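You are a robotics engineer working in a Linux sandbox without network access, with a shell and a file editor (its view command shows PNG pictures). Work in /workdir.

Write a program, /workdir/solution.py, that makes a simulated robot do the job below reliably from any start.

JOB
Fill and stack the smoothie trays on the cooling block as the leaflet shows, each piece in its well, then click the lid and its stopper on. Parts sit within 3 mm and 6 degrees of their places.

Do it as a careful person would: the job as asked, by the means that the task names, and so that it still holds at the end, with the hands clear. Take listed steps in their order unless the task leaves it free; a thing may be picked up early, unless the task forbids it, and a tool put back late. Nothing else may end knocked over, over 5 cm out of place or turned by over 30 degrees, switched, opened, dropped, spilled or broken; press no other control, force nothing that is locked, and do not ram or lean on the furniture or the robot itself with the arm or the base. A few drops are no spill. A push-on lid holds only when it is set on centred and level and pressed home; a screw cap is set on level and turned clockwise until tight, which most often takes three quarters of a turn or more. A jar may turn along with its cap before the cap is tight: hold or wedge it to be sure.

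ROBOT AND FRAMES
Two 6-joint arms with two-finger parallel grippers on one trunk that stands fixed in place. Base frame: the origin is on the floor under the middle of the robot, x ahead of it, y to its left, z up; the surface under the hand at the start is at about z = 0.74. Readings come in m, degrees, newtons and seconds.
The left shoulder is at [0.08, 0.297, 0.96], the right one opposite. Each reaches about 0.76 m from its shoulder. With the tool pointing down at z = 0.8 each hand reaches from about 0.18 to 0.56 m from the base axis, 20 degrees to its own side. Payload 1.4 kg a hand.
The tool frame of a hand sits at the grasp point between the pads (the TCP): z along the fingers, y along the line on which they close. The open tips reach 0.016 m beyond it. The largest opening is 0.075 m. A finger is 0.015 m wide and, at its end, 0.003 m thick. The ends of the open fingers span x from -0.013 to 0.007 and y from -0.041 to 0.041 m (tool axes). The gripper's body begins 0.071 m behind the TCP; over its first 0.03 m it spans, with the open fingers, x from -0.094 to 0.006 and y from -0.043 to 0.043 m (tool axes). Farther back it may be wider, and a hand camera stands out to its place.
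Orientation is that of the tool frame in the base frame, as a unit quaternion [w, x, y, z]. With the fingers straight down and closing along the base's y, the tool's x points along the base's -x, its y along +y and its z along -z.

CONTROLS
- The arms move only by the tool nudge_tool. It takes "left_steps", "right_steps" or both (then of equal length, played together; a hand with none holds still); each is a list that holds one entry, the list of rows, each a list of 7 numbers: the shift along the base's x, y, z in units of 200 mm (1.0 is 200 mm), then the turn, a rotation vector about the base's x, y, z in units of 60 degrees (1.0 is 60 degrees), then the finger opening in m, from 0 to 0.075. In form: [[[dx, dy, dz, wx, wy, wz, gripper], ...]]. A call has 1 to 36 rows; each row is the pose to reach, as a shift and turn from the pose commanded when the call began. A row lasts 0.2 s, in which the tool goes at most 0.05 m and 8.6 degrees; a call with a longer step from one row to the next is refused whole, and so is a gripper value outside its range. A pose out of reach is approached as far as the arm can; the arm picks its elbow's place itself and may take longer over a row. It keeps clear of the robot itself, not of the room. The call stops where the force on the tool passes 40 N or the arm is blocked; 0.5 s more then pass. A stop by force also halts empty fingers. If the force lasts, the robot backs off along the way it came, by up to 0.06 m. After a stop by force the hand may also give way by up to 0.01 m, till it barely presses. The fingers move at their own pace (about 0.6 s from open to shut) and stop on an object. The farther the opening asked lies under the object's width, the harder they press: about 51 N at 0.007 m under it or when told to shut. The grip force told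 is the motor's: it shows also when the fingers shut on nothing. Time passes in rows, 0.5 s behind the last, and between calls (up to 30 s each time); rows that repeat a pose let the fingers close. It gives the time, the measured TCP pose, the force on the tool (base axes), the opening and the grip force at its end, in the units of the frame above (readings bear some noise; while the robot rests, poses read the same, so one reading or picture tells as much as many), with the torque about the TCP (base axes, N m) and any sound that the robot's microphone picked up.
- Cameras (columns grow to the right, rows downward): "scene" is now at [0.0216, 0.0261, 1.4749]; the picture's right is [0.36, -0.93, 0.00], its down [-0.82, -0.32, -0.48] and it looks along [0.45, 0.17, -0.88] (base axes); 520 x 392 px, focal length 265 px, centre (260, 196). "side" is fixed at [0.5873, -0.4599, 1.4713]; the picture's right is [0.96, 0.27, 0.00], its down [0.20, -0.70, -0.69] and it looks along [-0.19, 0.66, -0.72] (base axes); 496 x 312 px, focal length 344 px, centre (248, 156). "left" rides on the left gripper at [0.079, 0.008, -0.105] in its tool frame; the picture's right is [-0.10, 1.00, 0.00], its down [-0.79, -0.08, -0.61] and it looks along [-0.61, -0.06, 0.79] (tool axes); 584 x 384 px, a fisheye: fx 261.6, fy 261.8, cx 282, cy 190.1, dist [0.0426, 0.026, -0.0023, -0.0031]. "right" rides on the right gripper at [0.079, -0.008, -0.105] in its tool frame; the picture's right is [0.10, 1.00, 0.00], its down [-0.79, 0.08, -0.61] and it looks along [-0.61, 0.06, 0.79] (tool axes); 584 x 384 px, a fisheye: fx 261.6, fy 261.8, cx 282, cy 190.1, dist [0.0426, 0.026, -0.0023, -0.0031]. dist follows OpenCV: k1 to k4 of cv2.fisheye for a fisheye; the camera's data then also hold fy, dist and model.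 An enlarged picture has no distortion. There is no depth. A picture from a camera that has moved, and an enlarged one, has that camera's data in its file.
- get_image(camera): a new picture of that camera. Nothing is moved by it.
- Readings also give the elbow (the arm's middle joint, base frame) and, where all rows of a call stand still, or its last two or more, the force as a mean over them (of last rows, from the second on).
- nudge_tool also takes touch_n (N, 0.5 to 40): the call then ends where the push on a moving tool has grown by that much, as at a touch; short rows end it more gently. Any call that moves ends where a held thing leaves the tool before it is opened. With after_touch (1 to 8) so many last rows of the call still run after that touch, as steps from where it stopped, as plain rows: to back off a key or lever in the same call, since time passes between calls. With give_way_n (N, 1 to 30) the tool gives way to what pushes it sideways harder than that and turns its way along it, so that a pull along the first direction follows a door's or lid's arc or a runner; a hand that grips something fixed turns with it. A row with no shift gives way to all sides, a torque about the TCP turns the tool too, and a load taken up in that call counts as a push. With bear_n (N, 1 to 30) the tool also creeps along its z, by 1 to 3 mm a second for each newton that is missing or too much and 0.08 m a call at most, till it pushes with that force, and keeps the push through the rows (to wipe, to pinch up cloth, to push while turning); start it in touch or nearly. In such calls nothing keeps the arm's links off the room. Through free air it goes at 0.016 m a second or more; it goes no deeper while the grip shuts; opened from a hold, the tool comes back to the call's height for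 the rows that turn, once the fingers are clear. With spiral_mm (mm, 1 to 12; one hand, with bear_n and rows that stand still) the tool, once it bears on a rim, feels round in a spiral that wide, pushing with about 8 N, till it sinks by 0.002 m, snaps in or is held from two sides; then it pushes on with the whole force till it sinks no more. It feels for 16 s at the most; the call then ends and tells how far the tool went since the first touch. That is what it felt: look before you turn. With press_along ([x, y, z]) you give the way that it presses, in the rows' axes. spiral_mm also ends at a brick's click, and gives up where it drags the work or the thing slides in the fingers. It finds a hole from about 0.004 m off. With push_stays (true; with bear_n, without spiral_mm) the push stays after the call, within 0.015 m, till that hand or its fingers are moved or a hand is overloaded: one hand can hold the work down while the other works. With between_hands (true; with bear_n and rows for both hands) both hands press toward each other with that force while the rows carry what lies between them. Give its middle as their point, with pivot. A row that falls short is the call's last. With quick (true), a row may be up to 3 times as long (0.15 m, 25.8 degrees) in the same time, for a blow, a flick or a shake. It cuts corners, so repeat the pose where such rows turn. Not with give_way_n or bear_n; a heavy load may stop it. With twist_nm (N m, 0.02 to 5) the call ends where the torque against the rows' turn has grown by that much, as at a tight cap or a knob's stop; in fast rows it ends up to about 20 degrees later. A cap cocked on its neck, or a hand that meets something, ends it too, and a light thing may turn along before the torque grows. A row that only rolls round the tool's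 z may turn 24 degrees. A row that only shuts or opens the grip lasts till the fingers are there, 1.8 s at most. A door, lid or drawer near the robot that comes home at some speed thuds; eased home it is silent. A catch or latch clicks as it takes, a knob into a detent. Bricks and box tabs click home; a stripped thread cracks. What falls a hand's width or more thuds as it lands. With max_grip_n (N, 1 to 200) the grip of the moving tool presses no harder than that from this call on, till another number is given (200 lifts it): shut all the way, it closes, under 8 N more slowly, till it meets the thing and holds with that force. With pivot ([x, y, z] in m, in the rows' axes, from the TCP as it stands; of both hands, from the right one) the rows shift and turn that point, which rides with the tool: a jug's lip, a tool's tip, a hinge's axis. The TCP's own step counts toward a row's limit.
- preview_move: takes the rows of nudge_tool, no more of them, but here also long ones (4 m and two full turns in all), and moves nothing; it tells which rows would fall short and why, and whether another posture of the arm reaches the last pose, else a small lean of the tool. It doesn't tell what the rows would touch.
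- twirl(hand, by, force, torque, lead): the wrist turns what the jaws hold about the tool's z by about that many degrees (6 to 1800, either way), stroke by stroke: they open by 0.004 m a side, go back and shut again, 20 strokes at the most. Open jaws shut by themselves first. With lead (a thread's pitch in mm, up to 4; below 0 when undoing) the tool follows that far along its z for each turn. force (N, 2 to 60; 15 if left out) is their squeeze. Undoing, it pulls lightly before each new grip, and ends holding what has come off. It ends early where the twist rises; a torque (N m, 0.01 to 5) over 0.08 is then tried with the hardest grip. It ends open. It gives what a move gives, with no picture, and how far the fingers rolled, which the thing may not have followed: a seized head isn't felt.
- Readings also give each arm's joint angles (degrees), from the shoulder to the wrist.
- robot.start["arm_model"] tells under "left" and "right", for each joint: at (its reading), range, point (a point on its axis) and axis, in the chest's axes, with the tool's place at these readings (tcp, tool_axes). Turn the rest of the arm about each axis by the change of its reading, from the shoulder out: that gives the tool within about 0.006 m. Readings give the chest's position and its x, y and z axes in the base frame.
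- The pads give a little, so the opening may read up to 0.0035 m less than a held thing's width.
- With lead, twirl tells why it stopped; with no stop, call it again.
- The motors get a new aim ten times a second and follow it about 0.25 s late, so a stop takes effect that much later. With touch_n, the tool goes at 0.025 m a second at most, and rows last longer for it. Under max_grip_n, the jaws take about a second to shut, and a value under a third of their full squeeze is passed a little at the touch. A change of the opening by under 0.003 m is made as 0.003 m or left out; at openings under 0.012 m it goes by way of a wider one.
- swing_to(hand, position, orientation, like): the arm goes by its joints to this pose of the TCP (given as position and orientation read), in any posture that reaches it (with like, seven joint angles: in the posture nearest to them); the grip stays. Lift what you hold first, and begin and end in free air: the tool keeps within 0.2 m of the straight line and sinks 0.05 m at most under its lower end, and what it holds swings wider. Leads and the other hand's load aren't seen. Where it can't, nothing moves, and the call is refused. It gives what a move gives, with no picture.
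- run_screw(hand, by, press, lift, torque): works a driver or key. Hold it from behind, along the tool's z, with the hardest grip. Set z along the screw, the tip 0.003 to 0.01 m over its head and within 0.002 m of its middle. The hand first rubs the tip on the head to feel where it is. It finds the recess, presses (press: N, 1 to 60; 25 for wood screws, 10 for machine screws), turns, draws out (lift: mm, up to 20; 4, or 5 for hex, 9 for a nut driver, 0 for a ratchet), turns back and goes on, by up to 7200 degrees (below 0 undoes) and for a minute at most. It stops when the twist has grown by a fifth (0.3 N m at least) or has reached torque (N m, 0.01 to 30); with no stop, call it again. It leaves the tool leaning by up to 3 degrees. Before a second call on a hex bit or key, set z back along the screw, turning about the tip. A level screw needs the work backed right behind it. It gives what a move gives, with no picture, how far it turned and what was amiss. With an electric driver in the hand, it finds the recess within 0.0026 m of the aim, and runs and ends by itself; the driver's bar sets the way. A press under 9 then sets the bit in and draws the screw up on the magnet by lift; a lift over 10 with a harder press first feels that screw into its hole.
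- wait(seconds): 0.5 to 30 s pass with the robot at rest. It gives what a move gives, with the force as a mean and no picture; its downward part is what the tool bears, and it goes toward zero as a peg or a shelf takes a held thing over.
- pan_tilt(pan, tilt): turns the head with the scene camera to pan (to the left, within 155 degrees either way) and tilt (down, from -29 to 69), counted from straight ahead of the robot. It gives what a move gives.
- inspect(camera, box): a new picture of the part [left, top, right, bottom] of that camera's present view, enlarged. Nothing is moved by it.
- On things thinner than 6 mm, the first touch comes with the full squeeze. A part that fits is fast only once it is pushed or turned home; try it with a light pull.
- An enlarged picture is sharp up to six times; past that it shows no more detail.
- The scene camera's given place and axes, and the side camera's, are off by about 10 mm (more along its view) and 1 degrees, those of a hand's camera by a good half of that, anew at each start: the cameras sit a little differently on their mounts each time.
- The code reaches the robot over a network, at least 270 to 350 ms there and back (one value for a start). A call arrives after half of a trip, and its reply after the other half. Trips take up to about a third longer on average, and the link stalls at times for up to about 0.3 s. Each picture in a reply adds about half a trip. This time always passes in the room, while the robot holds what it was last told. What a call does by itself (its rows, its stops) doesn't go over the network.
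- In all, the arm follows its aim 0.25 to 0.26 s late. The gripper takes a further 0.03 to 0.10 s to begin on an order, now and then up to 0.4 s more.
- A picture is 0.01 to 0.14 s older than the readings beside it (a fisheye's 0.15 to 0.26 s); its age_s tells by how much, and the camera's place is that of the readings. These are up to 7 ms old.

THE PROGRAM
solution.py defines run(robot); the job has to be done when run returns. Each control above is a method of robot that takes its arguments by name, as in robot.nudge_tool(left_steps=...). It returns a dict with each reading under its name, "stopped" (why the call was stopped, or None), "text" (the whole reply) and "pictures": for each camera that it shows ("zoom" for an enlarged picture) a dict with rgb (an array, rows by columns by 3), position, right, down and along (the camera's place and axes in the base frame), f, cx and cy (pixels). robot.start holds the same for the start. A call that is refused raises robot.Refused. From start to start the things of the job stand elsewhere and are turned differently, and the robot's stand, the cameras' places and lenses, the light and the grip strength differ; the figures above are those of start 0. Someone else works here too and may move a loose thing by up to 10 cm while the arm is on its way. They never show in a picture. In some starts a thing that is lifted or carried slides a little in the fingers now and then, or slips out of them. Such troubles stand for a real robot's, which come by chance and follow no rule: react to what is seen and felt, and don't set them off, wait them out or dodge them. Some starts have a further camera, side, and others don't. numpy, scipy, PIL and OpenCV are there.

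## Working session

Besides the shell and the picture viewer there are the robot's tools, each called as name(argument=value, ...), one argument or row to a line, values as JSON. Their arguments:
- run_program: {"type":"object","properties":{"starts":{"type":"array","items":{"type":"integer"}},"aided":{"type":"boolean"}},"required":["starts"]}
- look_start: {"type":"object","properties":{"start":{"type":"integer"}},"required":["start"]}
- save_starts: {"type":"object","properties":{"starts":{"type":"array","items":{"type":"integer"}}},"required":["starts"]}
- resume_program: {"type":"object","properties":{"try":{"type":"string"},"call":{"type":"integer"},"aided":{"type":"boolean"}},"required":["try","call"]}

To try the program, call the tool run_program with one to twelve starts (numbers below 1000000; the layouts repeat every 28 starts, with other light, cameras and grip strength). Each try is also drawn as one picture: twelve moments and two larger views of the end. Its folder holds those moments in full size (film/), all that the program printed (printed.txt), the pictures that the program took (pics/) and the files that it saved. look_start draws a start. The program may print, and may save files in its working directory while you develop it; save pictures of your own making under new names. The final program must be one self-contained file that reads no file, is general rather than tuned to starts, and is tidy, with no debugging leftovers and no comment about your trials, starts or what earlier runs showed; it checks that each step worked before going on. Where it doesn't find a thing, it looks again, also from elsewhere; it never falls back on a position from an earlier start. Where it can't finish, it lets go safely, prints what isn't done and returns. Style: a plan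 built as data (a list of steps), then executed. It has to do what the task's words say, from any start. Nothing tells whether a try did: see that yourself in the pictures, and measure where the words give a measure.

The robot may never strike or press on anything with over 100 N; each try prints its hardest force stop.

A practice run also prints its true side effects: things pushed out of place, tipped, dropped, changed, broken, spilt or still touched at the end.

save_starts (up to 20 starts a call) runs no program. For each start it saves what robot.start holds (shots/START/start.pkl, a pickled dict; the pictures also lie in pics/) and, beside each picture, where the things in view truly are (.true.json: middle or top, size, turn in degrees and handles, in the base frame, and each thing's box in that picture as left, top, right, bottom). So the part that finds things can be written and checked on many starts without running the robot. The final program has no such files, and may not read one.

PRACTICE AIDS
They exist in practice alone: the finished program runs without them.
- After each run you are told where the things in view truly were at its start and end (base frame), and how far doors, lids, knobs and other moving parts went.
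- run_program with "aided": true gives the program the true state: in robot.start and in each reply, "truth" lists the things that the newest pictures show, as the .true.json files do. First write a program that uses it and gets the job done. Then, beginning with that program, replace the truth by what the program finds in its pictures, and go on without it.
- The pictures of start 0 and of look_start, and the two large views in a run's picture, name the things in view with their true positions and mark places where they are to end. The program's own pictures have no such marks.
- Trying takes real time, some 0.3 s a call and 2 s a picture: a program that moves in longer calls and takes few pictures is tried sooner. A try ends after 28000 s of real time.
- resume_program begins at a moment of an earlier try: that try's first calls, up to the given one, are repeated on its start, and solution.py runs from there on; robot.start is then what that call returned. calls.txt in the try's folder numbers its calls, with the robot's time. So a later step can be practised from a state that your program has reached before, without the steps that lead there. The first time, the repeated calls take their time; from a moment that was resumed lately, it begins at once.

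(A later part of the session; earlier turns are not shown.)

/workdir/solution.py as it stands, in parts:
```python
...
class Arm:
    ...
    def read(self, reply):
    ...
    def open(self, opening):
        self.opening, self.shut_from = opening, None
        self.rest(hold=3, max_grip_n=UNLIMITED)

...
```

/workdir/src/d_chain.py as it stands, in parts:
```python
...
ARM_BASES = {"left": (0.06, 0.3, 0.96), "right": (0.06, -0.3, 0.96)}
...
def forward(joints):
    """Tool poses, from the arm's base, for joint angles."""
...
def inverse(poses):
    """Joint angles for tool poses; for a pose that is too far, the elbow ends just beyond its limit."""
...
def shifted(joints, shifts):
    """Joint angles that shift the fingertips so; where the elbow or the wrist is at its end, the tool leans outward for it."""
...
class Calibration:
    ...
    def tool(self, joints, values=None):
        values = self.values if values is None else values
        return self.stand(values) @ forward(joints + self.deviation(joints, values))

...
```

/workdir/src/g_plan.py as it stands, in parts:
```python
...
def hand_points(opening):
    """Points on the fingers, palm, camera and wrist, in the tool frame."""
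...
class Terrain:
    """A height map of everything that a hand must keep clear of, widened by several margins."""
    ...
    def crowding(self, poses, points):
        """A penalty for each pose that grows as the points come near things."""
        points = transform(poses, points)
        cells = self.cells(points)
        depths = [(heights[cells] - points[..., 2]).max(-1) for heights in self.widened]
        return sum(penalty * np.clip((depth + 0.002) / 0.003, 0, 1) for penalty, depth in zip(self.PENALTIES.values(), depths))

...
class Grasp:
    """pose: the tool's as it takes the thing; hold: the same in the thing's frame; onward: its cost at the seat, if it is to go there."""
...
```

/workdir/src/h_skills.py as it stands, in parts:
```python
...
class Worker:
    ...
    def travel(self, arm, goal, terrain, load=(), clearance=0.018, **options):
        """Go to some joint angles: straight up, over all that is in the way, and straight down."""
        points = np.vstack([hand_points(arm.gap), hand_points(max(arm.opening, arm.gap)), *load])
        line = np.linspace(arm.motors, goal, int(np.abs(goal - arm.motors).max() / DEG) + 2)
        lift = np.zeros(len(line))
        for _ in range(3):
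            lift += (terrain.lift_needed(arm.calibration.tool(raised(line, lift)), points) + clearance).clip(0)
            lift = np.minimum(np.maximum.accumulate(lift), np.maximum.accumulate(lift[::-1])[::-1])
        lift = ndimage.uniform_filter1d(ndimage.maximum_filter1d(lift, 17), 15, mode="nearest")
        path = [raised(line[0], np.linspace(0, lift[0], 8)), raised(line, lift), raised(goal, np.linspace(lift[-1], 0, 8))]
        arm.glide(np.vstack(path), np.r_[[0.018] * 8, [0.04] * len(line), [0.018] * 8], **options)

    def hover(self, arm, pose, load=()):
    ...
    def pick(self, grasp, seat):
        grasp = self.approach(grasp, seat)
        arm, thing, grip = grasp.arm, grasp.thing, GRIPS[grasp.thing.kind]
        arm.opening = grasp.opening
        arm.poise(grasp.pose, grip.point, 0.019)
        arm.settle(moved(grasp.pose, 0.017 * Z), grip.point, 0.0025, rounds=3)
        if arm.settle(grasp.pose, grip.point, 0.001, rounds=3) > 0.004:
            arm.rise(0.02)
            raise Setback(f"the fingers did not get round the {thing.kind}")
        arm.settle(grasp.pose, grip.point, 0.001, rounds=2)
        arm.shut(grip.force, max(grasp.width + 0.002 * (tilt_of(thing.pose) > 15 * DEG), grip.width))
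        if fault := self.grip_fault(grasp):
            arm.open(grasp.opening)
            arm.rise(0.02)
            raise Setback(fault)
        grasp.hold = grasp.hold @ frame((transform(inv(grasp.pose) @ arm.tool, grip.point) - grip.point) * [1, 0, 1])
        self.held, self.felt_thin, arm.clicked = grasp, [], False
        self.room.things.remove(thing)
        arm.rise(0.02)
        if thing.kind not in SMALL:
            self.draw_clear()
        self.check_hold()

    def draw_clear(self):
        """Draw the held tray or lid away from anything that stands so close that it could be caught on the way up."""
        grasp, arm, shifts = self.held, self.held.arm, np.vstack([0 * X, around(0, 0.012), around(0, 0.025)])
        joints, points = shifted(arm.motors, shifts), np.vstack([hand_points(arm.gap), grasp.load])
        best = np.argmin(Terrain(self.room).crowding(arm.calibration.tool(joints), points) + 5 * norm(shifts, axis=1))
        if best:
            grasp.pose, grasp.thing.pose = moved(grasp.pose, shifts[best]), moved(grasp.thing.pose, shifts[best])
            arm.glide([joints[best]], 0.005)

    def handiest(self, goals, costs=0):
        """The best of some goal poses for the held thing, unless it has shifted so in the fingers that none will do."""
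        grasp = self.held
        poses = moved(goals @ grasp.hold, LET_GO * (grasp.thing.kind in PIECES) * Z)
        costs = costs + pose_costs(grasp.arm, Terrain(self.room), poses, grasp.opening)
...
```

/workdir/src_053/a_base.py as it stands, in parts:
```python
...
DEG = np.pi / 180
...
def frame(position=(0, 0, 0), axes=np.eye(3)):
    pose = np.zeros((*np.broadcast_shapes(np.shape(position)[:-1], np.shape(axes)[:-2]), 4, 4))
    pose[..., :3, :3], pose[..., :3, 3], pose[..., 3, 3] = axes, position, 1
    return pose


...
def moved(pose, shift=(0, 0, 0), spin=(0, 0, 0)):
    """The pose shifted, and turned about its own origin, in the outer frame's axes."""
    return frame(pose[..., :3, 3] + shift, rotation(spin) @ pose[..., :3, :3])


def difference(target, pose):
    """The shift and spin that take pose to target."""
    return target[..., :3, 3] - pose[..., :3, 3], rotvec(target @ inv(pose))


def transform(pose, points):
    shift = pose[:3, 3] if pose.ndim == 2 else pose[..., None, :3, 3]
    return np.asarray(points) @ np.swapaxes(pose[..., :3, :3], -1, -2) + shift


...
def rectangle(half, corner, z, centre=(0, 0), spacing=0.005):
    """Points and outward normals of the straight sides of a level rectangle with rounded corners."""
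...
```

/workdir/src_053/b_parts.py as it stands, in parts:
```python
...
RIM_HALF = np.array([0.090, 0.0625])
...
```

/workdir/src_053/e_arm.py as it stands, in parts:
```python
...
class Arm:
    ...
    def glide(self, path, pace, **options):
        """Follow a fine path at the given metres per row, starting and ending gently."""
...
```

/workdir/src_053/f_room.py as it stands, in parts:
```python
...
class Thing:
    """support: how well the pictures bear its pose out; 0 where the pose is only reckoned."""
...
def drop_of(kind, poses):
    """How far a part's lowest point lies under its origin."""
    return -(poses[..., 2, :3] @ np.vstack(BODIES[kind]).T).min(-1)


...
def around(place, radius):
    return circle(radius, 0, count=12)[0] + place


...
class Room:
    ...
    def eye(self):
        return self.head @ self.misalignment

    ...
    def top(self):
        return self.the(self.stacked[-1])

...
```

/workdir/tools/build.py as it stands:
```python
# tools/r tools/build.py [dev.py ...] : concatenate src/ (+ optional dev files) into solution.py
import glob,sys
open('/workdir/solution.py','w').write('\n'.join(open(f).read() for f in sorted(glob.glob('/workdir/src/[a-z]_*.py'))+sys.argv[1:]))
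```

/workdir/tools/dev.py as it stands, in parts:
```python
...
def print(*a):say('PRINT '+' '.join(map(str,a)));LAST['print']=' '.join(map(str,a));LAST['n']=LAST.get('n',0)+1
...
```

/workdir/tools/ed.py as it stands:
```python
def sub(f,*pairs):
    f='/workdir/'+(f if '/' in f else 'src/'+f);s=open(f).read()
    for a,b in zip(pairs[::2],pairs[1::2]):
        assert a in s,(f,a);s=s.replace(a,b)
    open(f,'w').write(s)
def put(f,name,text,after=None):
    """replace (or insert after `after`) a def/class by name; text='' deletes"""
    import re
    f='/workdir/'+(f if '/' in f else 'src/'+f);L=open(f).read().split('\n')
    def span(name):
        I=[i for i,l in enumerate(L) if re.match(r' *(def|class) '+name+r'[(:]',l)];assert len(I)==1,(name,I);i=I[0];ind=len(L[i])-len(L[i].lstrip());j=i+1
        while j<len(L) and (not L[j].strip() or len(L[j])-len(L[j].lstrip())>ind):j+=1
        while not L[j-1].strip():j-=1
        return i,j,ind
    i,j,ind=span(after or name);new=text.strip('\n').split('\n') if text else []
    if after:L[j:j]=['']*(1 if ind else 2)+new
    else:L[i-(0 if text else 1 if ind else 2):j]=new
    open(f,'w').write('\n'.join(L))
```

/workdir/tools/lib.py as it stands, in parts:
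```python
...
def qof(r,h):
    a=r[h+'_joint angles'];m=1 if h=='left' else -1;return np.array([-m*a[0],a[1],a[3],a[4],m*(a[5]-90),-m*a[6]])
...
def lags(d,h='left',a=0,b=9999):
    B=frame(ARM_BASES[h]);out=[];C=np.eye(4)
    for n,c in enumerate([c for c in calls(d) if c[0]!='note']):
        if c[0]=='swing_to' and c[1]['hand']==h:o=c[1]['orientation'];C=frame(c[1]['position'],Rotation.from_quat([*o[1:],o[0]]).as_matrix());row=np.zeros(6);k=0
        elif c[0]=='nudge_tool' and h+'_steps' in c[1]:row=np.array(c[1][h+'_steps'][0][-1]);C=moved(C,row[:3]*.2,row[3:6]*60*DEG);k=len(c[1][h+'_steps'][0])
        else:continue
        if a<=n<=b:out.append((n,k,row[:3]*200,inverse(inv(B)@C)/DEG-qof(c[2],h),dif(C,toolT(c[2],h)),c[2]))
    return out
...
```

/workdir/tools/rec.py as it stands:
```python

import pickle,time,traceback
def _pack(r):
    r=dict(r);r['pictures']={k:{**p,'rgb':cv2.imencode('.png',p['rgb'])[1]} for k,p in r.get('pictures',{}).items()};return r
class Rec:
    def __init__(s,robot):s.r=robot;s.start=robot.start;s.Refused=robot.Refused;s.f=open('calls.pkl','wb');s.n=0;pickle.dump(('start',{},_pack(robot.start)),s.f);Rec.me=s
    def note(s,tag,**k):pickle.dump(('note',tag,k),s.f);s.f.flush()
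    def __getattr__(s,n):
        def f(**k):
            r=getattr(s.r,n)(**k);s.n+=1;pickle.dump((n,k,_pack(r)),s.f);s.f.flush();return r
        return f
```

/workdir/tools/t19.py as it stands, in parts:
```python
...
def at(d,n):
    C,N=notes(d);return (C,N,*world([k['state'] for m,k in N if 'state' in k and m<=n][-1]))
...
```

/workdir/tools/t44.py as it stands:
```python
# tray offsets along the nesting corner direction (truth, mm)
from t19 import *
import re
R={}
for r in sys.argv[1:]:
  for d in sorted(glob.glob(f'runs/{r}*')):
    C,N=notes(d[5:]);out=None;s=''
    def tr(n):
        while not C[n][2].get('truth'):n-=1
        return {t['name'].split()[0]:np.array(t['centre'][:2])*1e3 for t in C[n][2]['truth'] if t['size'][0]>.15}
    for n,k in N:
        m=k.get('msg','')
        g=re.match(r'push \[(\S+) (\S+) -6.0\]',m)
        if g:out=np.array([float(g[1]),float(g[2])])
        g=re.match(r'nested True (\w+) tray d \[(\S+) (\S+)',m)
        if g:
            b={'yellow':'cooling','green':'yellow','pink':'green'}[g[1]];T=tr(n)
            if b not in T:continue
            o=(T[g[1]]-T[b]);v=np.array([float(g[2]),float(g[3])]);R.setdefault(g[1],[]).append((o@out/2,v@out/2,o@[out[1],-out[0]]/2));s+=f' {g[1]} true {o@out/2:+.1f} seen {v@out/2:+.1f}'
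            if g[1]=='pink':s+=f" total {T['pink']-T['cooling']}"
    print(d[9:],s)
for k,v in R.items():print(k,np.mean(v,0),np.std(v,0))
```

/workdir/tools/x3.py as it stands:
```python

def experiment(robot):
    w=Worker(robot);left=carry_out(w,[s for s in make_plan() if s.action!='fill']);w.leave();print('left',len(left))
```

```bash
cd /workdir; tools/r <<'E'
from t19 import *
C,N,room,arms=at('054_start439',218);st=[k['state'] for m,k in N if 'state' in k and m==235][0]
side,kind,tp,pose,hold,width,on=st['held'];room.things=[t for t in room.things if t.kind!='lid']
g=Grasp(0,arms[0],Thing(kind,tp),pose,hold,width,on);cal=arms[0].calibration;top=room.top.pose
L=lags('054_start439','left',232,234);B=frame(ARM_BASES['left'])
q0=qof(C[232][2],'left')*DEG;aim=q0+L[0][3]*DEG;A=B@forward(aim)
def gap(q):
    P=transform(inv(top)@cal.tool(q),g.load);d=np.c_[np.abs(P[:,:2])-RIM_HALF,P[:,2]];s=np.where(d.max(1)>0,norm(d.clip(0),axis=1),d.max(1));i=s.argmin();return s[i]*1e3,(P[i]*1e3).round(0),round(P[:,2].min()*1e3)
print('start',gap(q0),q0/DEG)
for r in C[234][1]['left_steps'][0][:14]:
    r=np.array(r);q=inverse(inv(B)@moved(A,r[:3]*.2,r[3:6]*60*DEG));print(*gap(q),(q/DEG).round(1))
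E
```

```text
start (np.float64(13.254199919958829), array([ 94., -75., -76.]), -85) [-22.9  65.2  41.3  54.2  -0.8 -22.4]
14.57901868249811 [ 95. -76. -54.] -62 [-22.9  63.   40.4  56.1  -0.8 -22.4]
8.367273067949267 [ 95. -69. -48.] -56 [-22.9  62.8  39.3  58.8  -0.8 -22.4]
4.5012583484693085 [ 90. -67. -39.] -50 [-22.9  63.3  36.6  62.4  -0.8 -22.4]
7.034564771410326 [ 94. -68. -23.] -30 [-22.9  62.6  34.   64.2  -0.8 -22.4]
4.278418345656995 [ 89. -67.  -6.] -14 [-22.9  60.6  34.   66.   -0.8 -22.4]
5.8726493684596175 [ 88. -59.   6.] -1 [-22.9  59.1  34.   68.4  -0.8 -22.4]
20.11523969948813 [ 93. -37.  20.] 13 [-22.6  57.1  34.   71.5   1.7 -27.5]
36.50762845080044 [ 90. -16.  37.] 31 [-21.8  54.9  34.   74.3   4.  -32.9]
46.09609200351039 [ 90. -14.  46.] 44 [-20.9  53.4  34.7  74.5   6.2 -38.3]
47.61503199561629 [91. -9. 48.] 48 [-20.5  52.   36.5  71.    7.3 -41. ]
50.08703405788685 [ 94. -17.  50.] 49 [-20.   50.7  38.4  67.6   8.5 -43.8]
45.89881202318104 [65.  6. 46.] 46 [-19.1  43.5  52.3  64.   10.7 -49.2]
43.47592603515383 [36. 19. 43.] 43 [-18.2  37.5  63.   61.1  13.  -54.8]
40.69982024896585 [ 6. 30. 41.] 41 [-17.3  32.1  72.6  58.8  15.3 -60.3]
```

```bash
cd /workdir; tools/r <<'E'
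from ed import *
put('h_skills.py','draw_clear','''
    def draw_clear(self):
        """Draw the held tray or lid away from anything tall that stands so close that it could be caught on the way up."""
        grasp, arm, terrain = self.held, self.held.arm, Terrain(self.room)
        shifts = np.vstack([0 * X, *(around(0, reach) for reach in (0.012, 0.025, 0.04))])
        joints = shifted(arm.motors, shifts)
        poses, skirt = arm.calibration.tool(joints), rectangle(RIM_HALF + 0.02, 0, 0.02 - drop_of(grasp.thing.kind, np.eye(4)))[0]
        costs = terrain.crowding(poses, np.vstack([hand_points(arm.gap), grasp.load])) + 5 * norm(shifts, axis=1)
        costs += 0.6 * terrain.crowding(poses @ inv(grasp.hold), skirt) + 2 * norm(difference(poses, arm.tool)[1], axis=1)
        if best := costs.argmin():
            grasp.pose, grasp.thing.pose = moved(grasp.pose, shifts[best]), moved(grasp.thing.pose, shifts[best])
            arm.glide(np.linspace(arm.motors, joints[best], 4), 0.005)
''')
sub('h_skills.py','''        arm.glide(np.vstack(path), np.r_[[0.018] * 8, [0.04] * len(line), [0.018] * 8], **options)
''','''        climb = [0.011 if load else 0.018] * 8
        arm.glide(np.vstack(path), np.r_[climb, [0.04] * len(line), climb], **options)
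''')
E
tools/r tools/lint.py; tools/r <<'E'
from t19 import *
C,N,room,arms=at('054_start439',218);st=[k['state'] for m,k in N if 'state' in k and m==235][0]
side,kind,tp,pose,hold,width,on=st['held'];room.things=[t for t in room.things if t.kind!='lid'];top=room.top.pose
a=object.__new__(Arm);a.calibration=arms[0].calibration;a.motors=a.links=qof(C[232][2],'left')*DEG;a.gap=a.opening=.037;a.side='left'
g=Grasp(0,a,Thing(kind,tp),pose,hold,width,on)
def gap(q):
    P=transform(inv(top)@a.calibration.tool(q),g.load);d=np.c_[np.abs(P[:,:2])-RIM_HALF,P[:,2]];s=np.where(d.max(1)>0,norm(d.clip(0),axis=1),d.max(1));return round(s.min()*1e3)
def send(aims,**k):
    print([gap(q) for q in aims]);a.motors=a.links=aims[-1]-a.DROOP
a.send=send;w=object.__new__(Worker);w.room=room;w.held=g
w.draw_clear();print(g.pose[:3,3]-pose[:3,3],a.motors/DEG)
w.travel(a,qof(C[234][2],'left')*DEG,Terrain(room),[g.load])
E
cat tools/x10.py
```

```text
undefined top self
unused {'SIDE'}
[9, 10, 14, 18, 22, 26, 30, 32]
[ 0.   -0.03  0.  ] [-25.67  70.46  33.62  57.43   0.7  -25.37]
[38, 30, 28, 28, 33, 34, 33, 30, 29, 22, 20, 40, 49, 47, 43, 40, 37, 35, 35, 36]

# practice harness: let go of a carried thing at a random row, to exercise the recovery
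_H={'rows':None}
_nudge=Arm.nudge
def _nudge2(s,shifts,spins,**o):
    w=_H.get('w')
    if _H['rows'] is None or not w.held or w.held.arm is not s:return _nudge(s,shifts,spins,**o)
    k=_H['rows']
    if k>=len(shifts):_H['rows']-=len(shifts);return _nudge(s,shifts,spins,**o)
    _H['rows']=None;op=s.opening
    if k:
        r=_nudge(s,shifts[:k],spins[:k],**o)
        if r['stopped']:return r
    say(f'PRINT DROP {w.held.thing.kind} at {_p(s.tool@inv(w.held.hold))}')
    s.opening=min(s.gap+.008,.075);_nudge(s,np.zeros((4,3)),np.zeros((4,3)))
    s.opening=op;r=dict(_nudge(s,np.zeros((6,3)),np.zeros((6,3))));r['stopped']='harness';return r
Arm.nudge=_nudge2
_shut0=Arm.shut
def _shut2(s,force,width):
    _shut0(s,force,width);kind=_H['kind'];R=_H['rng']
    _H['rows']=int(R.integers(4,62)) if R.random()<{'stopper':.4,'lid':.25}.get(kind,.08 if kind in TRAYS else .14) else None
Arm.shut=_shut2
def _pk(w,g,seat):_H.update(w=w,kind=g.thing.kind,rows=None);_H.setdefault('rng',np.random.default_rng(int(w.robot.start['pictures']['scene']['rgb'].sum())))
_wrap(Worker,'pick',before=_pk)
```

```bash
cd /workdir; sed -e "s/_H\['rows'\]=int(R.integers(4,62)) if .*/first=kind not in _H.setdefault('had',set());_H['had'].add(kind);_H['rows']=int(R.integers(*((10,30) if kind=='lid' else (6,45)))) if first and R.random()<{'stopper':.5,'lid':1}.get(kind,.35) else None/" tools/x10.py > tools/x12.py; cat tools/x3.py >> tools/x12.py; grep -n "first" tools/x12.py; tools/r tools/build.py tools/rec.py tools/dev.py tools/x12.py; python3 -c "import ast;ast.parse(open('solution.py').read())"
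```

```text
21:    first=kind not in _H.setdefault('had',set());_H['had'].add(kind);_H['rows']=int(R.integers(*((10,30) if kind=='lid' else (6,45)))) if first and R.random()<{'stopper':.5,'lid':1}.get(kind,.35) else None
```

run_program(
  starts=[439,461,462,463,464,465,466,467,468,469],
  aided=true,
)

```text
start 439: the program ran to its end; ended at 555 s after 360 calls; force stops 0; side effects: none; picture: runs/055_start439/film.png
truly, at the start (base frame, m): cooling block middle [0.43, 0.225, 0.755], turned 178.0 degrees; yellow freezer tray middle [0.652, 0.622, 0.768], turned -35.0 degrees; banana round middle [0.432, -0.087, 0.76], turned 10.0 degrees; banana round middle [0.379, -0.059, 0.76], turned -160.0 degrees; banana round middle [0.432, 0.028, 0.76], turned 11.0 degrees; large date middle [0.484, -0.03, 0.758], turned -8.0 degrees; large date middle [0.485, 0.027, 0.758], turned 0.0 degrees; green freezer tray middle [0.47, 0.41, 0.768], turned 25.0 degrees; banana round middle [0.432, 0.106, 0.76], turned 1.0 degrees; dried apricot middle [0.56, -0.116, 0.758], turned -136.0 degrees; banana round middle [0.376, -0.14, 0.76], turned -16.0 degrees; brazil nut middle [0.485, -0.14, 0.758], turned -1.0 degrees; brazil nut middle [0.5, -0.105, 0.758], turned -1.0 degrees; pink freezer tray middle [0.46, 0.647, 0.768], turned -89.0 degrees; dried apricot middle [0.374, 0.026, 0.758], turned -18.0 degrees; banana round middle [0.321, -0.041, 0.755], turned -124.0 degrees
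truly, at the end (base frame, m): cooling block middle [0.43, 0.225, 0.755], turned 178.0 degrees; yellow freezer tray middle [0.429, 0.226, 0.783], turned 178.0 degrees; banana round middle [0.432, -0.087, 0.76], turned 10.0 degrees; banana round middle [0.379, -0.059, 0.76], turned -160.0 degrees; banana round middle [0.432, 0.028, 0.76], turned 11.0 degrees; large date middle [0.484, -0.03, 0.758], turned -8.0 degrees; large date middle [0.485, 0.027, 0.758], turned 0.0 degrees; green freezer tray middle [0.429, 0.227, 0.814], turned -2.0 degrees; banana round middle [0.432, 0.106, 0.76], turned 1.0 degrees; dried apricot middle [0.56, -0.116, 0.758], turned -136.0 degrees; banana round middle [0.376, -0.14, 0.76], turned -16.0 degrees; brazil nut middle [0.485, -0.14, 0.758], turned -1.0 degrees; brazil nut middle [0.5, -0.105, 0.758], turned -1.0 degrees; pink freezer tray middle [0.428, 0.227, 0.845], turned 178.0 degrees; dried apricot middle [0.374, 0.026, 0.758], turned -18.0 degrees; banana round middle [0.321, -0.041, 0.755], turned -124.0 degrees
cpu 53 prints 21 left 2

start 461: the program ran to its end; ended at 1486 s after 714 calls; force stops 0; side effects: none; picture: runs/055_start461/film.png
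truly, at the start (base frame, m): cooling block middle [0.515, 0.194, 0.755], turned -88.0 degrees; yellow freezer tray middle [0.575, 0.57, 0.768], turned -90.0 degrees; banana round middle [0.432, -0.137, 0.76], turned 10.0 degrees; banana round middle [0.429, -0.079, 0.76], turned 13.0 degrees; banana round middle [0.432, -0.022, 0.76], turned 11.0 degrees; large date middle [0.484, -0.08, 0.758], turned -8.0 degrees; large date middle [0.485, -0.023, 0.758], turned 0.0 degrees; green freezer tray middle [0.54, 0.382, 0.768], turned 0.0 degrees; banana round middle [0.482, 0.043, 0.76], turned 69.0 degrees; dried apricot middle [0.377, -0.081, 0.758], turned -10.0 degrees; banana round middle [0.371, -0.21, 0.76], turned 165.0 degrees; brazil nut middle [0.529, -0.182, 0.758], turned -139.0 degrees; brazil nut middle [0.486, -0.138, 0.758], turned 1.0 degrees; pink freezer tray middle [0.415, 0.57, 0.768], turned -90.0 degrees; dried apricot middle [0.558, 0.032, 0.758], turned -2.0 degrees; banana round middle [0.337, -0.151, 0.76], turned 29.0 degrees
truly, at the end (base frame, m): cooling block middle [0.515, 0.194, 0.755], turned -88.0 degrees; yellow freezer tray middle [0.514, 0.195, 0.783], turned -88.0 degrees; banana round middle [0.432, -0.137, 0.76], turned 10.0 degrees; banana round middle [0.429, -0.079, 0.76], turned 13.0 degrees; banana round middle [0.432, -0.022, 0.76], turned 11.0 degrees; large date middle [0.484, -0.08, 0.758], turned -8.0 degrees; large date middle [0.485, -0.023, 0.758], turned 0.0 degrees; green freezer tray middle [0.513, 0.195, 0.814], turned -88.0 degrees; banana round middle [0.482, 0.043, 0.76], turned 69.0 degrees; dried apricot middle [0.378, -0.081, 0.758], turned -10.0 degrees; banana round middle [0.371, -0.21,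 0.76], turned 165.0 degrees; brazil nut middle [0.529, -0.182, 0.758], turned -139.0 degrees; brazil nut middle [0.486, -0.138, 0.758], turned 1.0 degrees; pink freezer tray middle [0.513, 0.196, 0.845], turned -88.0 degrees; dried apricot middle [0.558, 0.032, 0.758], turned -2.0 degrees; banana round middle [0.337, -0.151, 0.76], turned 29.0 degrees
cpu 52 prints 2 left 2

start 462: the program ran to its end; ended at 746 s after 382 calls; force stops 0; side effects: none; picture: runs/055_start462/film.png
truly, at the start (base frame, m): cooling block middle [0.534, 0.189, 0.755], turned 160.0 degrees; yellow freezer tray middle [0.575, 0.57, 0.768], turned -90.0 degrees; banana round middle [0.432, -0.137, 0.76], turned 10.0 degrees; banana round middle [0.429, -0.079, 0.76], turned 13.0 degrees; banana round middle [0.432, -0.022, 0.76], turned 11.0 degrees; large date middle [0.524, -0.154, 0.758], turned 4.0 degrees; large date middle [0.485, -0.023, 0.758], turned 0.0 degrees; green freezer tray middle [0.536, 0.399, 0.768], turned -2.0 degrees; banana round middle [0.432, 0.032, 0.76], turned 11.0 degrees; dried apricot middle [0.377, -0.081, 0.758], turned -10.0 degrees; banana round middle [0.323, -0.152, 0.755], turned 174.0 degrees; brazil nut middle [0.519, -0.208, 0.758], turned -69.0 degrees; brazil nut middle [0.437, -0.203, 0.758], turned 155.0 degrees; pink freezer tray middle [0.415, 0.57, 0.768], turned -90.0 degrees; dried apricot middle [0.374, -0.024, 0.758], turned -18.0 degrees; banana round middle [0.376, -0.134, 0.76], turned -11.0 degrees
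truly, at the end (base frame, m): cooling block middle [0.534, 0.189, 0.755], turned 160.0 degrees; yellow freezer tray middle [0.534, 0.189, 0.783], turned 159.0 degrees; banana round middle [0.432, -0.137, 0.76], turned 10.0 degrees; banana round middle [0.429, -0.079, 0.76], turned 13.0 degrees; banana round middle [0.432, -0.022, 0.76], turned 11.0 degrees; large date middle [0.524, -0.154, 0.758], turned 4.0 degrees; large date middle [0.485, -0.023, 0.758], turned 0.0 degrees; green freezer tray middle [0.533, 0.189, 0.814], turned -21.0 degrees; banana round middle [0.432, 0.032, 0.76], turned 11.0 degrees; dried apricot middle [0.377, -0.081, 0.758], turned -10.0 degrees; banana round middle [0.323, -0.152, 0.755], turned 174.0 degrees; brazil nut middle [0.519, -0.208, 0.758], turned -69.0 degrees; brazil nut middle [0.437, -0.203, 0.758], turned 155.0 degrees; pink freezer tray middle [0.532, 0.189, 0.845], turned 159.0 degrees; dried apricot middle [0.374, -0.024, 0.758], turned -18.0 degrees; banana round middle [0.376, -0.134, 0.76], turned -11.0 degrees
cpu 29 prints 3 left 0

start 463: the program ran to its end; ended at 647 s after 340 calls; force stops 0; side effects: none; picture: runs/055_start463/film.png
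truly, at the start (base frame, m): cooling block middle [0.456, 0.102, 0.755], turned -178.0 degrees; yellow freezer tray middle [0.525, 0.47, 0.768], turned -90.0 degrees; banana round middle [0.328, -0.277, 0.76], turned 12.0 degrees; banana round middle [0.348, -0.224, 0.76], turned -8.0 degrees; banana round middle [0.382, -0.122, 0.76], turned 11.0 degrees; large date middle [0.434, -0.18, 0.758], turned -8.0 degrees; large date middle [0.435, -0.123, 0.758], turned 0.0 degrees; green freezer tray middle [0.49, 0.282, 0.768], turned 0.0 degrees; banana round middle [0.382, -0.068, 0.76], turned 11.0 degrees; dried apricot middle [0.271, -0.202, 0.751], turned -16.0 degrees; banana round middle [0.272, -0.267, 0.755], turned -126.0 degrees; brazil nut middle [0.435, -0.29, 0.758], turned -1.0 degrees; brazil nut middle [0.58, -0.313, 0.758], turned 166.0 degrees; pink freezer tray middle [0.356, 0.532, 0.768], turned -72.0 degrees; dried apricot middle [0.324, -0.149, 0.758], turned 96.0 degrees; banana round middle [0.441, -0.238, 0.76], turned 116.0 degrees
truly, at the end (base frame, m): cooling block middle [0.456, 0.102, 0.755], turned -178.0 degrees; yellow freezer tray middle [0.456, 0.101, 0.783], turned -178.0 degrees; banana round middle [0.328, -0.277, 0.76], turned 12.0 degrees; banana round middle [0.348, -0.224, 0.76], turned -8.0 degrees; banana round middle [0.382, -0.122, 0.76], turned 11.0 degrees; large date middle [0.434, -0.18, 0.758], turned -8.0 degrees; large date middle [0.435, -0.123, 0.758], turned 0.0 degrees; green freezer tray middle [0.455, 0.1, 0.814], turned 2.0 degrees; banana round middle [0.382, -0.068, 0.76], turned 11.0 degrees; dried apricot middle [0.271, -0.202, 0.751], turned -16.0 degrees; banana round middle [0.272, -0.267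, 0.755], turned -126.0 degrees; brazil nut middle [0.435, -0.29, 0.758], turned -1.0 degrees; brazil nut middle [0.58, -0.313, 0.758], turned 166.0 degrees; pink freezer tray middle [0.455, 0.1, 0.845], turned -178.0 degrees; dried apricot middle [0.324, -0.149, 0.758], turned 96.0 degrees; banana round middle [0.437, -0.239, 0.76], turned 115.0 degrees
cpu 24 prints 4 left 0

start 464: the program ran to its end; ended at 726 s after 365 calls; force stops 0; side effects: none; picture: runs/055_start464/film.png
truly, at the start (base frame, m): cooling block middle [0.347, 0.09, 0.755], turned 18.0 degrees; yellow freezer tray middle [0.523, 0.47, 0.768], turned -14.0 degrees; banana round middle [0.332, -0.237, 0.76], turned 10.0 degrees; banana round middle [0.329, -0.179, 0.76], turned 13.0 degrees; banana round middle [0.332, -0.122, 0.76], turned 11.0 degrees; large date middle [0.384, -0.18, 0.758], turned -8.0 degrees; large date middle [0.385, -0.123, 0.758], turned 0.0 degrees; green freezer tray middle [0.44, 0.282, 0.768], turned 0.0 degrees; banana round middle [0.332, -0.068, 0.76], turned 11.0 degrees; dried apricot middle [0.277, -0.181, 0.758], turned -10.0 degrees; banana round middle [0.276, -0.29, 0.76], turned -16.0 degrees; brazil nut middle [0.385, -0.29, 0.758], turned -1.0 degrees; brazil nut middle [0.386, -0.238, 0.758], turned 1.0 degrees; pink freezer tray middle [0.315, 0.47, 0.768], turned -90.0 degrees; dried apricot middle [0.274, -0.124, 0.758], turned -18.0 degrees; banana round middle [0.276, -0.234, 0.76], turned -11.0 degrees
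truly, at the end (base frame, m): cooling block middle [0.347, 0.09, 0.755], turned 18.0 degrees; yellow freezer tray middle [0.347, 0.089, 0.783], turned 18.0 degrees; banana round middle [0.332, -0.237, 0.76], turned 10.0 degrees; banana round middle [0.329, -0.179, 0.76], turned 13.0 degrees; banana round middle [0.332, -0.122, 0.76], turned 11.0 degrees; large date middle [0.384, -0.18, 0.758], turned -8.0 degrees; large date middle [0.385, -0.123, 0.758], turned 0.0 degrees; green freezer tray middle [0.347, 0.089, 0.814], turned 18.0 degrees; banana round middle [0.332, -0.068, 0.76], turned 11.0 degrees; dried apricot middle [0.277, -0.181, 0.758], turned -10.0 degrees; banana round middle [0.276, -0.29, 0.76], turned -16.0 degrees; brazil nut middle [0.385, -0.29, 0.758], turned -1.0 degrees; brazil nut middle [0.386, -0.238, 0.758], turned 1.0 degrees; pink freezer tray middle [0.347, 0.088, 0.845], turned -163.0 degrees; dried apricot middle [0.274, -0.124, 0.758], turned -18.0 degrees; banana round middle [0.276, -0.234, 0.76], turned -11.0 degrees
cpu 26 prints 5 left 0

start 465: the program ran to its end; ended at 1053 s after 510 calls; force stops 0; side effects: none; picture: runs/055_start465/film.png
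truly, at the start (base frame, m): cooling block middle [0.431, 0.138, 0.755], turned -78.0 degrees; yellow freezer tray middle [0.484, 0.522, 0.768], turned -2.0 degrees; banana round middle [0.332, -0.187, 0.76], turned 10.0 degrees; banana round middle [0.437, -0.254, 0.76], turned 15.0 degrees; banana round middle [0.332, -0.072, 0.76], turned 11.0 degrees; large date middle [0.384, -0.13, 0.758], turned -8.0 degrees; large date middle [0.385, -0.073, 0.758], turned 0.0 degrees; green freezer tray middle [0.421, 0.34, 0.768], turned -3.0 degrees; banana round middle [0.332, -0.018, 0.76], turned 11.0 degrees; dried apricot middle [0.277, -0.131, 0.758], turned -10.0 degrees; banana round middle [0.276, -0.24, 0.76], turned -16.0 degrees; brazil nut middle [0.392, -0.251, 0.758], turned -95.0 degrees; brazil nut middle [0.386, -0.188, 0.758], turned 1.0 degrees; pink freezer tray middle [0.306, 0.534, 0.768], turned -93.0 degrees; dried apricot middle [0.274, -0.074, 0.758], turned -18.0 degrees; banana round middle [0.276, -0.184, 0.76], turned -11.0 degrees
truly, at the end (base frame, m): cooling block middle [0.442, 0.143, 0.755], turned -72.0 degrees; yellow freezer tray middle [0.441, 0.144, 0.783], turned -72.0 degrees; banana round middle [0.332, -0.187, 0.76], turned 10.0 degrees; banana round middle [0.437, -0.254, 0.76], turned 15.0 degrees; banana round middle [0.332, -0.072, 0.76], turned 11.0 degrees; large date middle [0.384, -0.13, 0.758], turned -8.0 degrees; large date middle [0.385, -0.073, 0.758], turned 0.0 degrees; green freezer tray middle [0.44, 0.144, 0.814], turned -72.0 degrees; banana round middle [0.332, -0.018, 0.76], turned 11.0 degrees; dried apricot middle [0.277, -0.131, 0.758], turned -10.0 degrees; banana round middle [0.276, -0.24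, 0.76], turned -16.0 degrees; brazil nut middle [0.392, -0.251, 0.758], turned -95.0 degrees; brazil nut middle [0.386, -0.188, 0.758], turned 1.0 degrees; pink freezer tray middle [0.44, 0.144, 0.845], turned 108.0 degrees; dried apricot middle [0.274, -0.074, 0.758], turned -18.0 degrees; banana round middle [0.276, -0.184, 0.76], turned -11.0 degrees
cpu 32 prints 10 left 0

start 466: the program ran to its end; ended at 1193 s after 600 calls; force stops 0; side effects: none; picture: runs/055_start466/film.png
truly, at the start (base frame, m): cooling block middle [0.396, 0.142, 0.755], turned -162.0 degrees; yellow freezer tray middle [0.621, 0.515, 0.766], turned 77.0 degrees; banana round middle [0.447, -0.215, 0.76], turned 49.0 degrees; banana round middle [0.379, -0.129, 0.76], turned 13.0 degrees; banana round middle [0.382, -0.072, 0.76], turned 11.0 degrees; large date middle [0.44, -0.14, 0.758], turned 67.0 degrees; large date middle [0.435, -0.073, 0.758], turned 0.0 degrees; green freezer tray middle [0.49, 0.332, 0.768], turned 0.0 degrees; banana round middle [0.382, -0.018, 0.76], turned 11.0 degrees; dried apricot middle [0.327, -0.131, 0.758], turned -10.0 degrees; banana round middle [0.326, -0.24, 0.76], turned -16.0 degrees; brazil nut middle [0.606, -0.271, 0.758], turned 15.0 degrees; brazil nut middle [0.508, -0.24, 0.758], turned -102.0 degrees; pink freezer tray middle [0.365, 0.52, 0.768], turned -90.0 degrees; dried apricot middle [0.275, -0.06, 0.753], turned 73.0 degrees; banana round middle [0.275, -0.177, 0.755], turned -6.0 degrees
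truly, at the end (base frame, m): cooling block middle [0.402, 0.144, 0.755], turned -161.0 degrees; yellow freezer tray middle [0.402, 0.143, 0.783], turned 19.0 degrees; banana round middle [0.447, -0.215, 0.76], turned 49.0 degrees; banana round middle [0.379, -0.129, 0.76], turned 13.0 degrees; banana round middle [0.382, -0.072, 0.76], turned 11.0 degrees; large date middle [0.44, -0.14, 0.758], turned 67.0 degrees; large date middle [0.435, -0.073, 0.758], turned 0.0 degrees; green freezer tray middle [0.401, 0.142, 0.814], turned 19.0 degrees; banana round middle [0.382, -0.018, 0.76], turned 11.0 degrees; dried apricot middle [0.327, -0.131, 0.758], turned -10.0 degrees; banana round middle [0.326, -0.24, 0.76], turned -16.0 degrees; brazil nut middle [0.606, -0.271, 0.758], turned 15.0 degrees; brazil nut middle [0.508, -0.24, 0.758], turned -102.0 degrees; pink freezer tray middle [0.401, 0.142, 0.845], turned -161.0 degrees; dried apricot middle [0.275, -0.06, 0.753], turned 73.0 degrees; banana round middle [0.275, -0.177, 0.755], turned -6.0 degrees
cpu 36 prints 7 left 0

start 467: the program ran to its end; ended at 1015 s after 609 calls; force stops 0; side effects: none; picture: runs/055_start467/film.png
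truly, at the start (base frame, m): cooling block middle [0.43, 0.225, 0.755], turned 178.0 degrees; yellow freezer tray middle [0.652, 0.622, 0.768], turned -35.0 degrees; banana round middle [0.432, -0.086, 0.76], turned 10.0 degrees; banana round middle [0.379, -0.059, 0.76], turned -160.0 degrees; banana round middle [0.432, 0.029, 0.76], turned 11.0 degrees; large date middle [0.484, -0.03, 0.758], turned -8.0 degrees; large date middle [0.485, 0.027, 0.758], turned 0.0 degrees; green freezer tray middle [0.47, 0.41, 0.768], turned 25.0 degrees; banana round middle [0.432, 0.106, 0.76], turned 1.0 degrees; dried apricot middle [0.56, -0.116, 0.758], turned -136.0 degrees; banana round middle [0.376, -0.14, 0.76], turned -16.0 degrees; brazil nut middle [0.485, -0.139, 0.758], turned -1.0 degrees; brazil nut middle [0.5, -0.105, 0.758], turned -1.0 degrees; pink freezer tray middle [0.46, 0.647, 0.768], turned -89.0 degrees; dried apricot middle [0.374, 0.026, 0.758], turned -18.0 degrees; banana round middle [0.321, -0.041, 0.755], turned -124.0 degrees
truly, at the end (base frame, m): cooling block middle [0.43, 0.225, 0.755], turned 178.0 degrees; yellow freezer tray middle [0.429, 0.225, 0.783], turned -1.0 degrees; banana round middle [0.432, -0.086, 0.76], turned 10.0 degrees; banana round middle [0.379, -0.059, 0.76], turned -160.0 degrees; banana round middle [0.432, 0.029, 0.76], turned 11.0 degrees; large date middle [0.484, -0.03, 0.758], turned -8.0 degrees; large date middle [0.485, 0.027, 0.758], turned 0.0 degrees; green freezer tray middle [0.429, 0.224, 0.814], turned -1.0 degrees; banana round middle [0.432, 0.106, 0.76], turned 1.0 degrees; dried apricot middle [0.56, -0.116, 0.758], turned -136.0 degrees; banana round middle [0.376, -0.14, 0.76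], turned -16.0 degrees; brazil nut middle [0.485, -0.139, 0.758], turned -1.0 degrees; brazil nut middle [0.5, -0.105, 0.758], turned -1.0 degrees; pink freezer tray middle [0.428, 0.224, 0.845], turned 179.0 degrees; dried apricot middle [0.374, 0.026, 0.758], turned -18.0 degrees; banana round middle [0.321, -0.041, 0.755], turned -124.0 degrees
cpu 67 prints 20 left 2

start 468: the program ran to its end; ended at 802 s after 386 calls; force stops 0; side effects: none; picture: runs/055_start468/film.png
truly, at the start (base frame, m): cooling block middle [0.405, 0.185, 0.755], turned -88.0 degrees; yellow freezer tray middle [0.575, 0.572, 0.766], turned -105.0 degrees; banana round middle [0.332, -0.137, 0.76], turned 10.0 degrees; banana round middle [0.329, -0.079, 0.76], turned 13.0 degrees; banana round middle [0.332, -0.022, 0.76], turned 11.0 degrees; large date middle [0.384, -0.08, 0.758], turned -8.0 degrees; large date middle [0.385, -0.023, 0.758], turned 0.0 degrees; green freezer tray middle [0.44, 0.382, 0.768], turned 0.0 degrees; banana round middle [0.332, 0.032, 0.76], turned 11.0 degrees; dried apricot middle [0.277, -0.081, 0.758], turned -10.0 degrees; banana round middle [0.259, -0.146, 0.76], turned -145.0 degrees; brazil nut middle [0.385, -0.19, 0.758], turned -1.0 degrees; brazil nut middle [0.386, -0.138, 0.758], turned 1.0 degrees; pink freezer tray middle [0.297, 0.626, 0.768], turned -1.0 degrees; dried apricot middle [0.221, -0.024, 0.751], turned 62.0 degrees; banana round middle [0.223, -0.079, 0.755], turned 13.0 degrees
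truly, at the end (base frame, m): cooling block middle [0.404, 0.185, 0.755], turned -88.0 degrees; yellow freezer tray middle [0.404, 0.185, 0.783], turned -88.0 degrees; banana round middle [0.332, -0.137, 0.76], turned 10.0 degrees; banana round middle [0.329, -0.079, 0.76], turned 13.0 degrees; banana round middle [0.332, -0.022, 0.76], turned 11.0 degrees; large date middle [0.384, -0.08, 0.758], turned -8.0 degrees; large date middle [0.385, -0.023, 0.758], turned 0.0 degrees; green freezer tray middle [0.404, 0.186, 0.814], turned -88.0 degrees; banana round middle [0.333, 0.032, 0.76], turned 11.0 degrees; dried apricot middle [0.277, -0.081, 0.758], turned -10.0 degrees; banana round middle [0.259, -0.146, 0.76], turned -145.0 degrees; brazil nut middle [0.385, -0.19, 0.758], turned -1.0 degrees; brazil nut middle [0.386, -0.138, 0.758], turned 1.0 degrees; pink freezer tray middle [0.404, 0.187, 0.845], turned -89.0 degrees; dried apricot middle [0.221, -0.024, 0.751], turned 62.0 degrees; banana round middle [0.223, -0.079, 0.755], turned 12.0 degrees
cpu 28 prints 5 left 0

start 469: the program ran to its end; ended at 1654 s after 834 calls; force stops 0; side effects: none; picture: runs/055_start469/film.png
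truly, at the start (base frame, m): cooling block middle [0.459, 0.183, 0.755], turned -88.0 degrees; yellow freezer tray middle [0.548, 0.569, 0.768], turned 66.0 degrees; banana round middle [0.348, -0.201, 0.76], turned 130.0 degrees; banana round middle [0.379, -0.078, 0.76], turned 13.0 degrees; banana round middle [0.431, -0.019, 0.76], turned 105.0 degrees; large date middle [0.447, -0.078, 0.758], turned -59.0 degrees; large date middle [0.263, -0.098, 0.749], turned 96.0 degrees; green freezer tray middle [0.488, 0.38, 0.768], turned 1.0 degrees; banana round middle [0.363, -0.005, 0.76], turned 68.0 degrees; dried apricot middle [0.327, -0.08, 0.758], turned -10.0 degrees; banana round middle [0.26, -0.198, 0.755], turned -101.0 degrees; brazil nut middle [0.435, -0.19, 0.758], turned -1.0 degrees; brazil nut middle [0.436, -0.138, 0.758], turned 1.0 degrees; pink freezer tray middle [0.361, 0.567, 0.768], turned -89.0 degrees; dried apricot middle [0.297, 0.015, 0.758], turned 154.0 degrees; banana round middle [0.326, -0.134, 0.76], turned -11.0 degrees
truly, at the end (base frame, m): cooling block middle [0.458, 0.183, 0.755], turned -88.0 degrees; yellow freezer tray middle [0.458, 0.184, 0.783], turned 92.0 degrees; banana round middle [0.348, -0.201, 0.76], turned 130.0 degrees; banana round middle [0.379, -0.078, 0.76], turned 13.0 degrees; banana round middle [0.431, -0.019, 0.76], turned 105.0 degrees; large date middle [0.447, -0.078, 0.758], turned -59.0 degrees; large date middle [0.263, -0.098, 0.749], turned 96.0 degrees; green freezer tray middle [0.466, 0.174, 0.819], turned -88.0 degrees; banana round middle [0.363, -0.005, 0.76], turned 68.0 degrees; dried apricot middle [0.327, -0.08, 0.758], turned -10.0 degrees; banana round middle [0.26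, -0.198, 0.755], turned -101.0 degrees; brazil nut middle [0.435, -0.19, 0.758], turned -1.0 degrees; brazil nut middle [0.436, -0.138, 0.758], turned 1.0 degrees; pink freezer tray middle [0.361, 0.567, 0.768], turned -89.0 degrees; dried apricot middle [0.297, 0.015, 0.758], turned 154.0 degrees; banana round middle [0.326, -0.134, 0.76], turned -11.0 degrees
cpu 54 prints 4 left 4
```

```bash
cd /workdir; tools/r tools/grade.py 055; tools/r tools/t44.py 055
```

```text
055_start439 calls 361 t 475 snaps 0 thuds []
    84 DROP yellow at [502 306 843] 
    157 DROP green at [428 227 852] 
    249 lid on pink: (left hand): held thing left tool 
    260 lid on pink: no lid is within reach x17..354
    360 left 2 
055_start461 calls 715 t 1482 snaps 0 thuds []
    205 DROP lid at [659 -73 781] 
    714 left 2 
055_start462 calls 383 t 743 snaps 2 thuds []
    82 DROP yellow at [528 189 830] 
    233 DROP lid at [588 -43 778] 
    382 left 0 
055_start463 calls 341 t 645 snaps 2 thuds []
    107 green on yellow: green does not look as it did 
    209 DROP lid at [534 -135 765] 
    291 DROP stopper at [315 -62 765] 
    340 left 0 
055_start464 calls 366 t 723 snaps 2 thuds []
    184 DROP lid at [443 -34 897] 
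    253 lid on pink: lid did not click x2..280
    329 DROP stopper at [350 85 885] 
    365 left 0 
055_start465 calls 511 t 1050 snaps 2 thuds []
    78 DROP yellow at [431 140 818] 
    89 yellow on block: yellow is not hand as it should be 
    114 yellow on block: fingers did not get round yellow 
    260 DROP lid at [492 -63 767] 
    313 lid on pink: lid did not click x4..415
    463 DROP stopper at [456 -50 771] 
    510 left 0 
055_start466 calls 601 t 1191 snaps 2 thuds []
    73 DROP yellow at [628 511 797] 
    83 yellow on block: yellow is not hand as it should be 
    85 yellow on block: (left hand): held thing left tool 
    422 DROP pink at [399 141 894] 
    448 DROP lid at [537 -93 765] 
    522 DROP stopper at [513 -152 787] 
    600 left 0 
055_start467 calls 610 t 929 snaps 0 thuds []
    178 DROP pink at [427 222 898] 
    488 DROP lid at [430 210 903] 
    501 lid on pink: no lid is within reach x17..604
    609 left 2 
055_start468 calls 387 t 798 snaps 2 thuds []
    153 DROP pink at [423 401 875] 
    217 DROP lid at [481 -37 773] 
    291 DROP stopper at [451 -42 756] 
    314 stopper on lid: stopper is no longer where it was 
    386 left 0 
055_start469 calls 835 t 1649 snaps 0 thuds []
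    80 DROP yellow at [527 572 801] 
    305 green on yellow: no green is within reach 
    786 green on yellow: green does not look as it did 
    834 left 4 
start439  yellow true +0.0 seen +0.1 green true -0.5 seen +0.8 pink true +0.5 seen +1.3 total [-2.  2.]
start461  yellow true +0.0 seen +0.3 green true +0.0 seen +0.8 pink true -0.5 seen -0.4 total [-2.  2.]
start462  yellow true +0.7 seen -0.7 green true +0.7 seen +1.2 pink true -0.7 seen +0.1 total [-1.  0.]
start463  yellow true -1.0 seen -0.6 green true +0.5 seen +1.5 pink true +0.5 seen +1.2 total [1. 2.]
start464  yellow true -0.3 seen -0.4 green true +0.0 seen +0.4 pink true +0.0 seen +1.1 total [-1.  1.]
start465  yellow true +0.0 seen +0.1 green true -1.0 seen +0.0 pink true +0.0 seen +0.9 total [-1.  1.]
start466  yellow true +0.0 seen -7.4 green true -0.9 seen +0.1 pink true +0.0 seen -0.3 total [0. 0.]
start467  yellow true +0.0 seen -0.1 green true +0.0 seen -0.2 pink true -0.5 seen +2.0 total [-2. -1.]
start468  yellow true +0.5 seen +0.4 green true +0.5 seen +0.6 pink true +0.5 seen +0.4 total [-2.  0.]
start469  yellow true +0.5 seen +0.9
yellow [ 0.04 -0.74 -0.04] [0.45 2.26 0.32]
green [-0.09  0.58 -0.09] [0.58 0.54 0.33]
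pink [-0.02  0.71 -0.21] [0.43 0.77 0.32]
```

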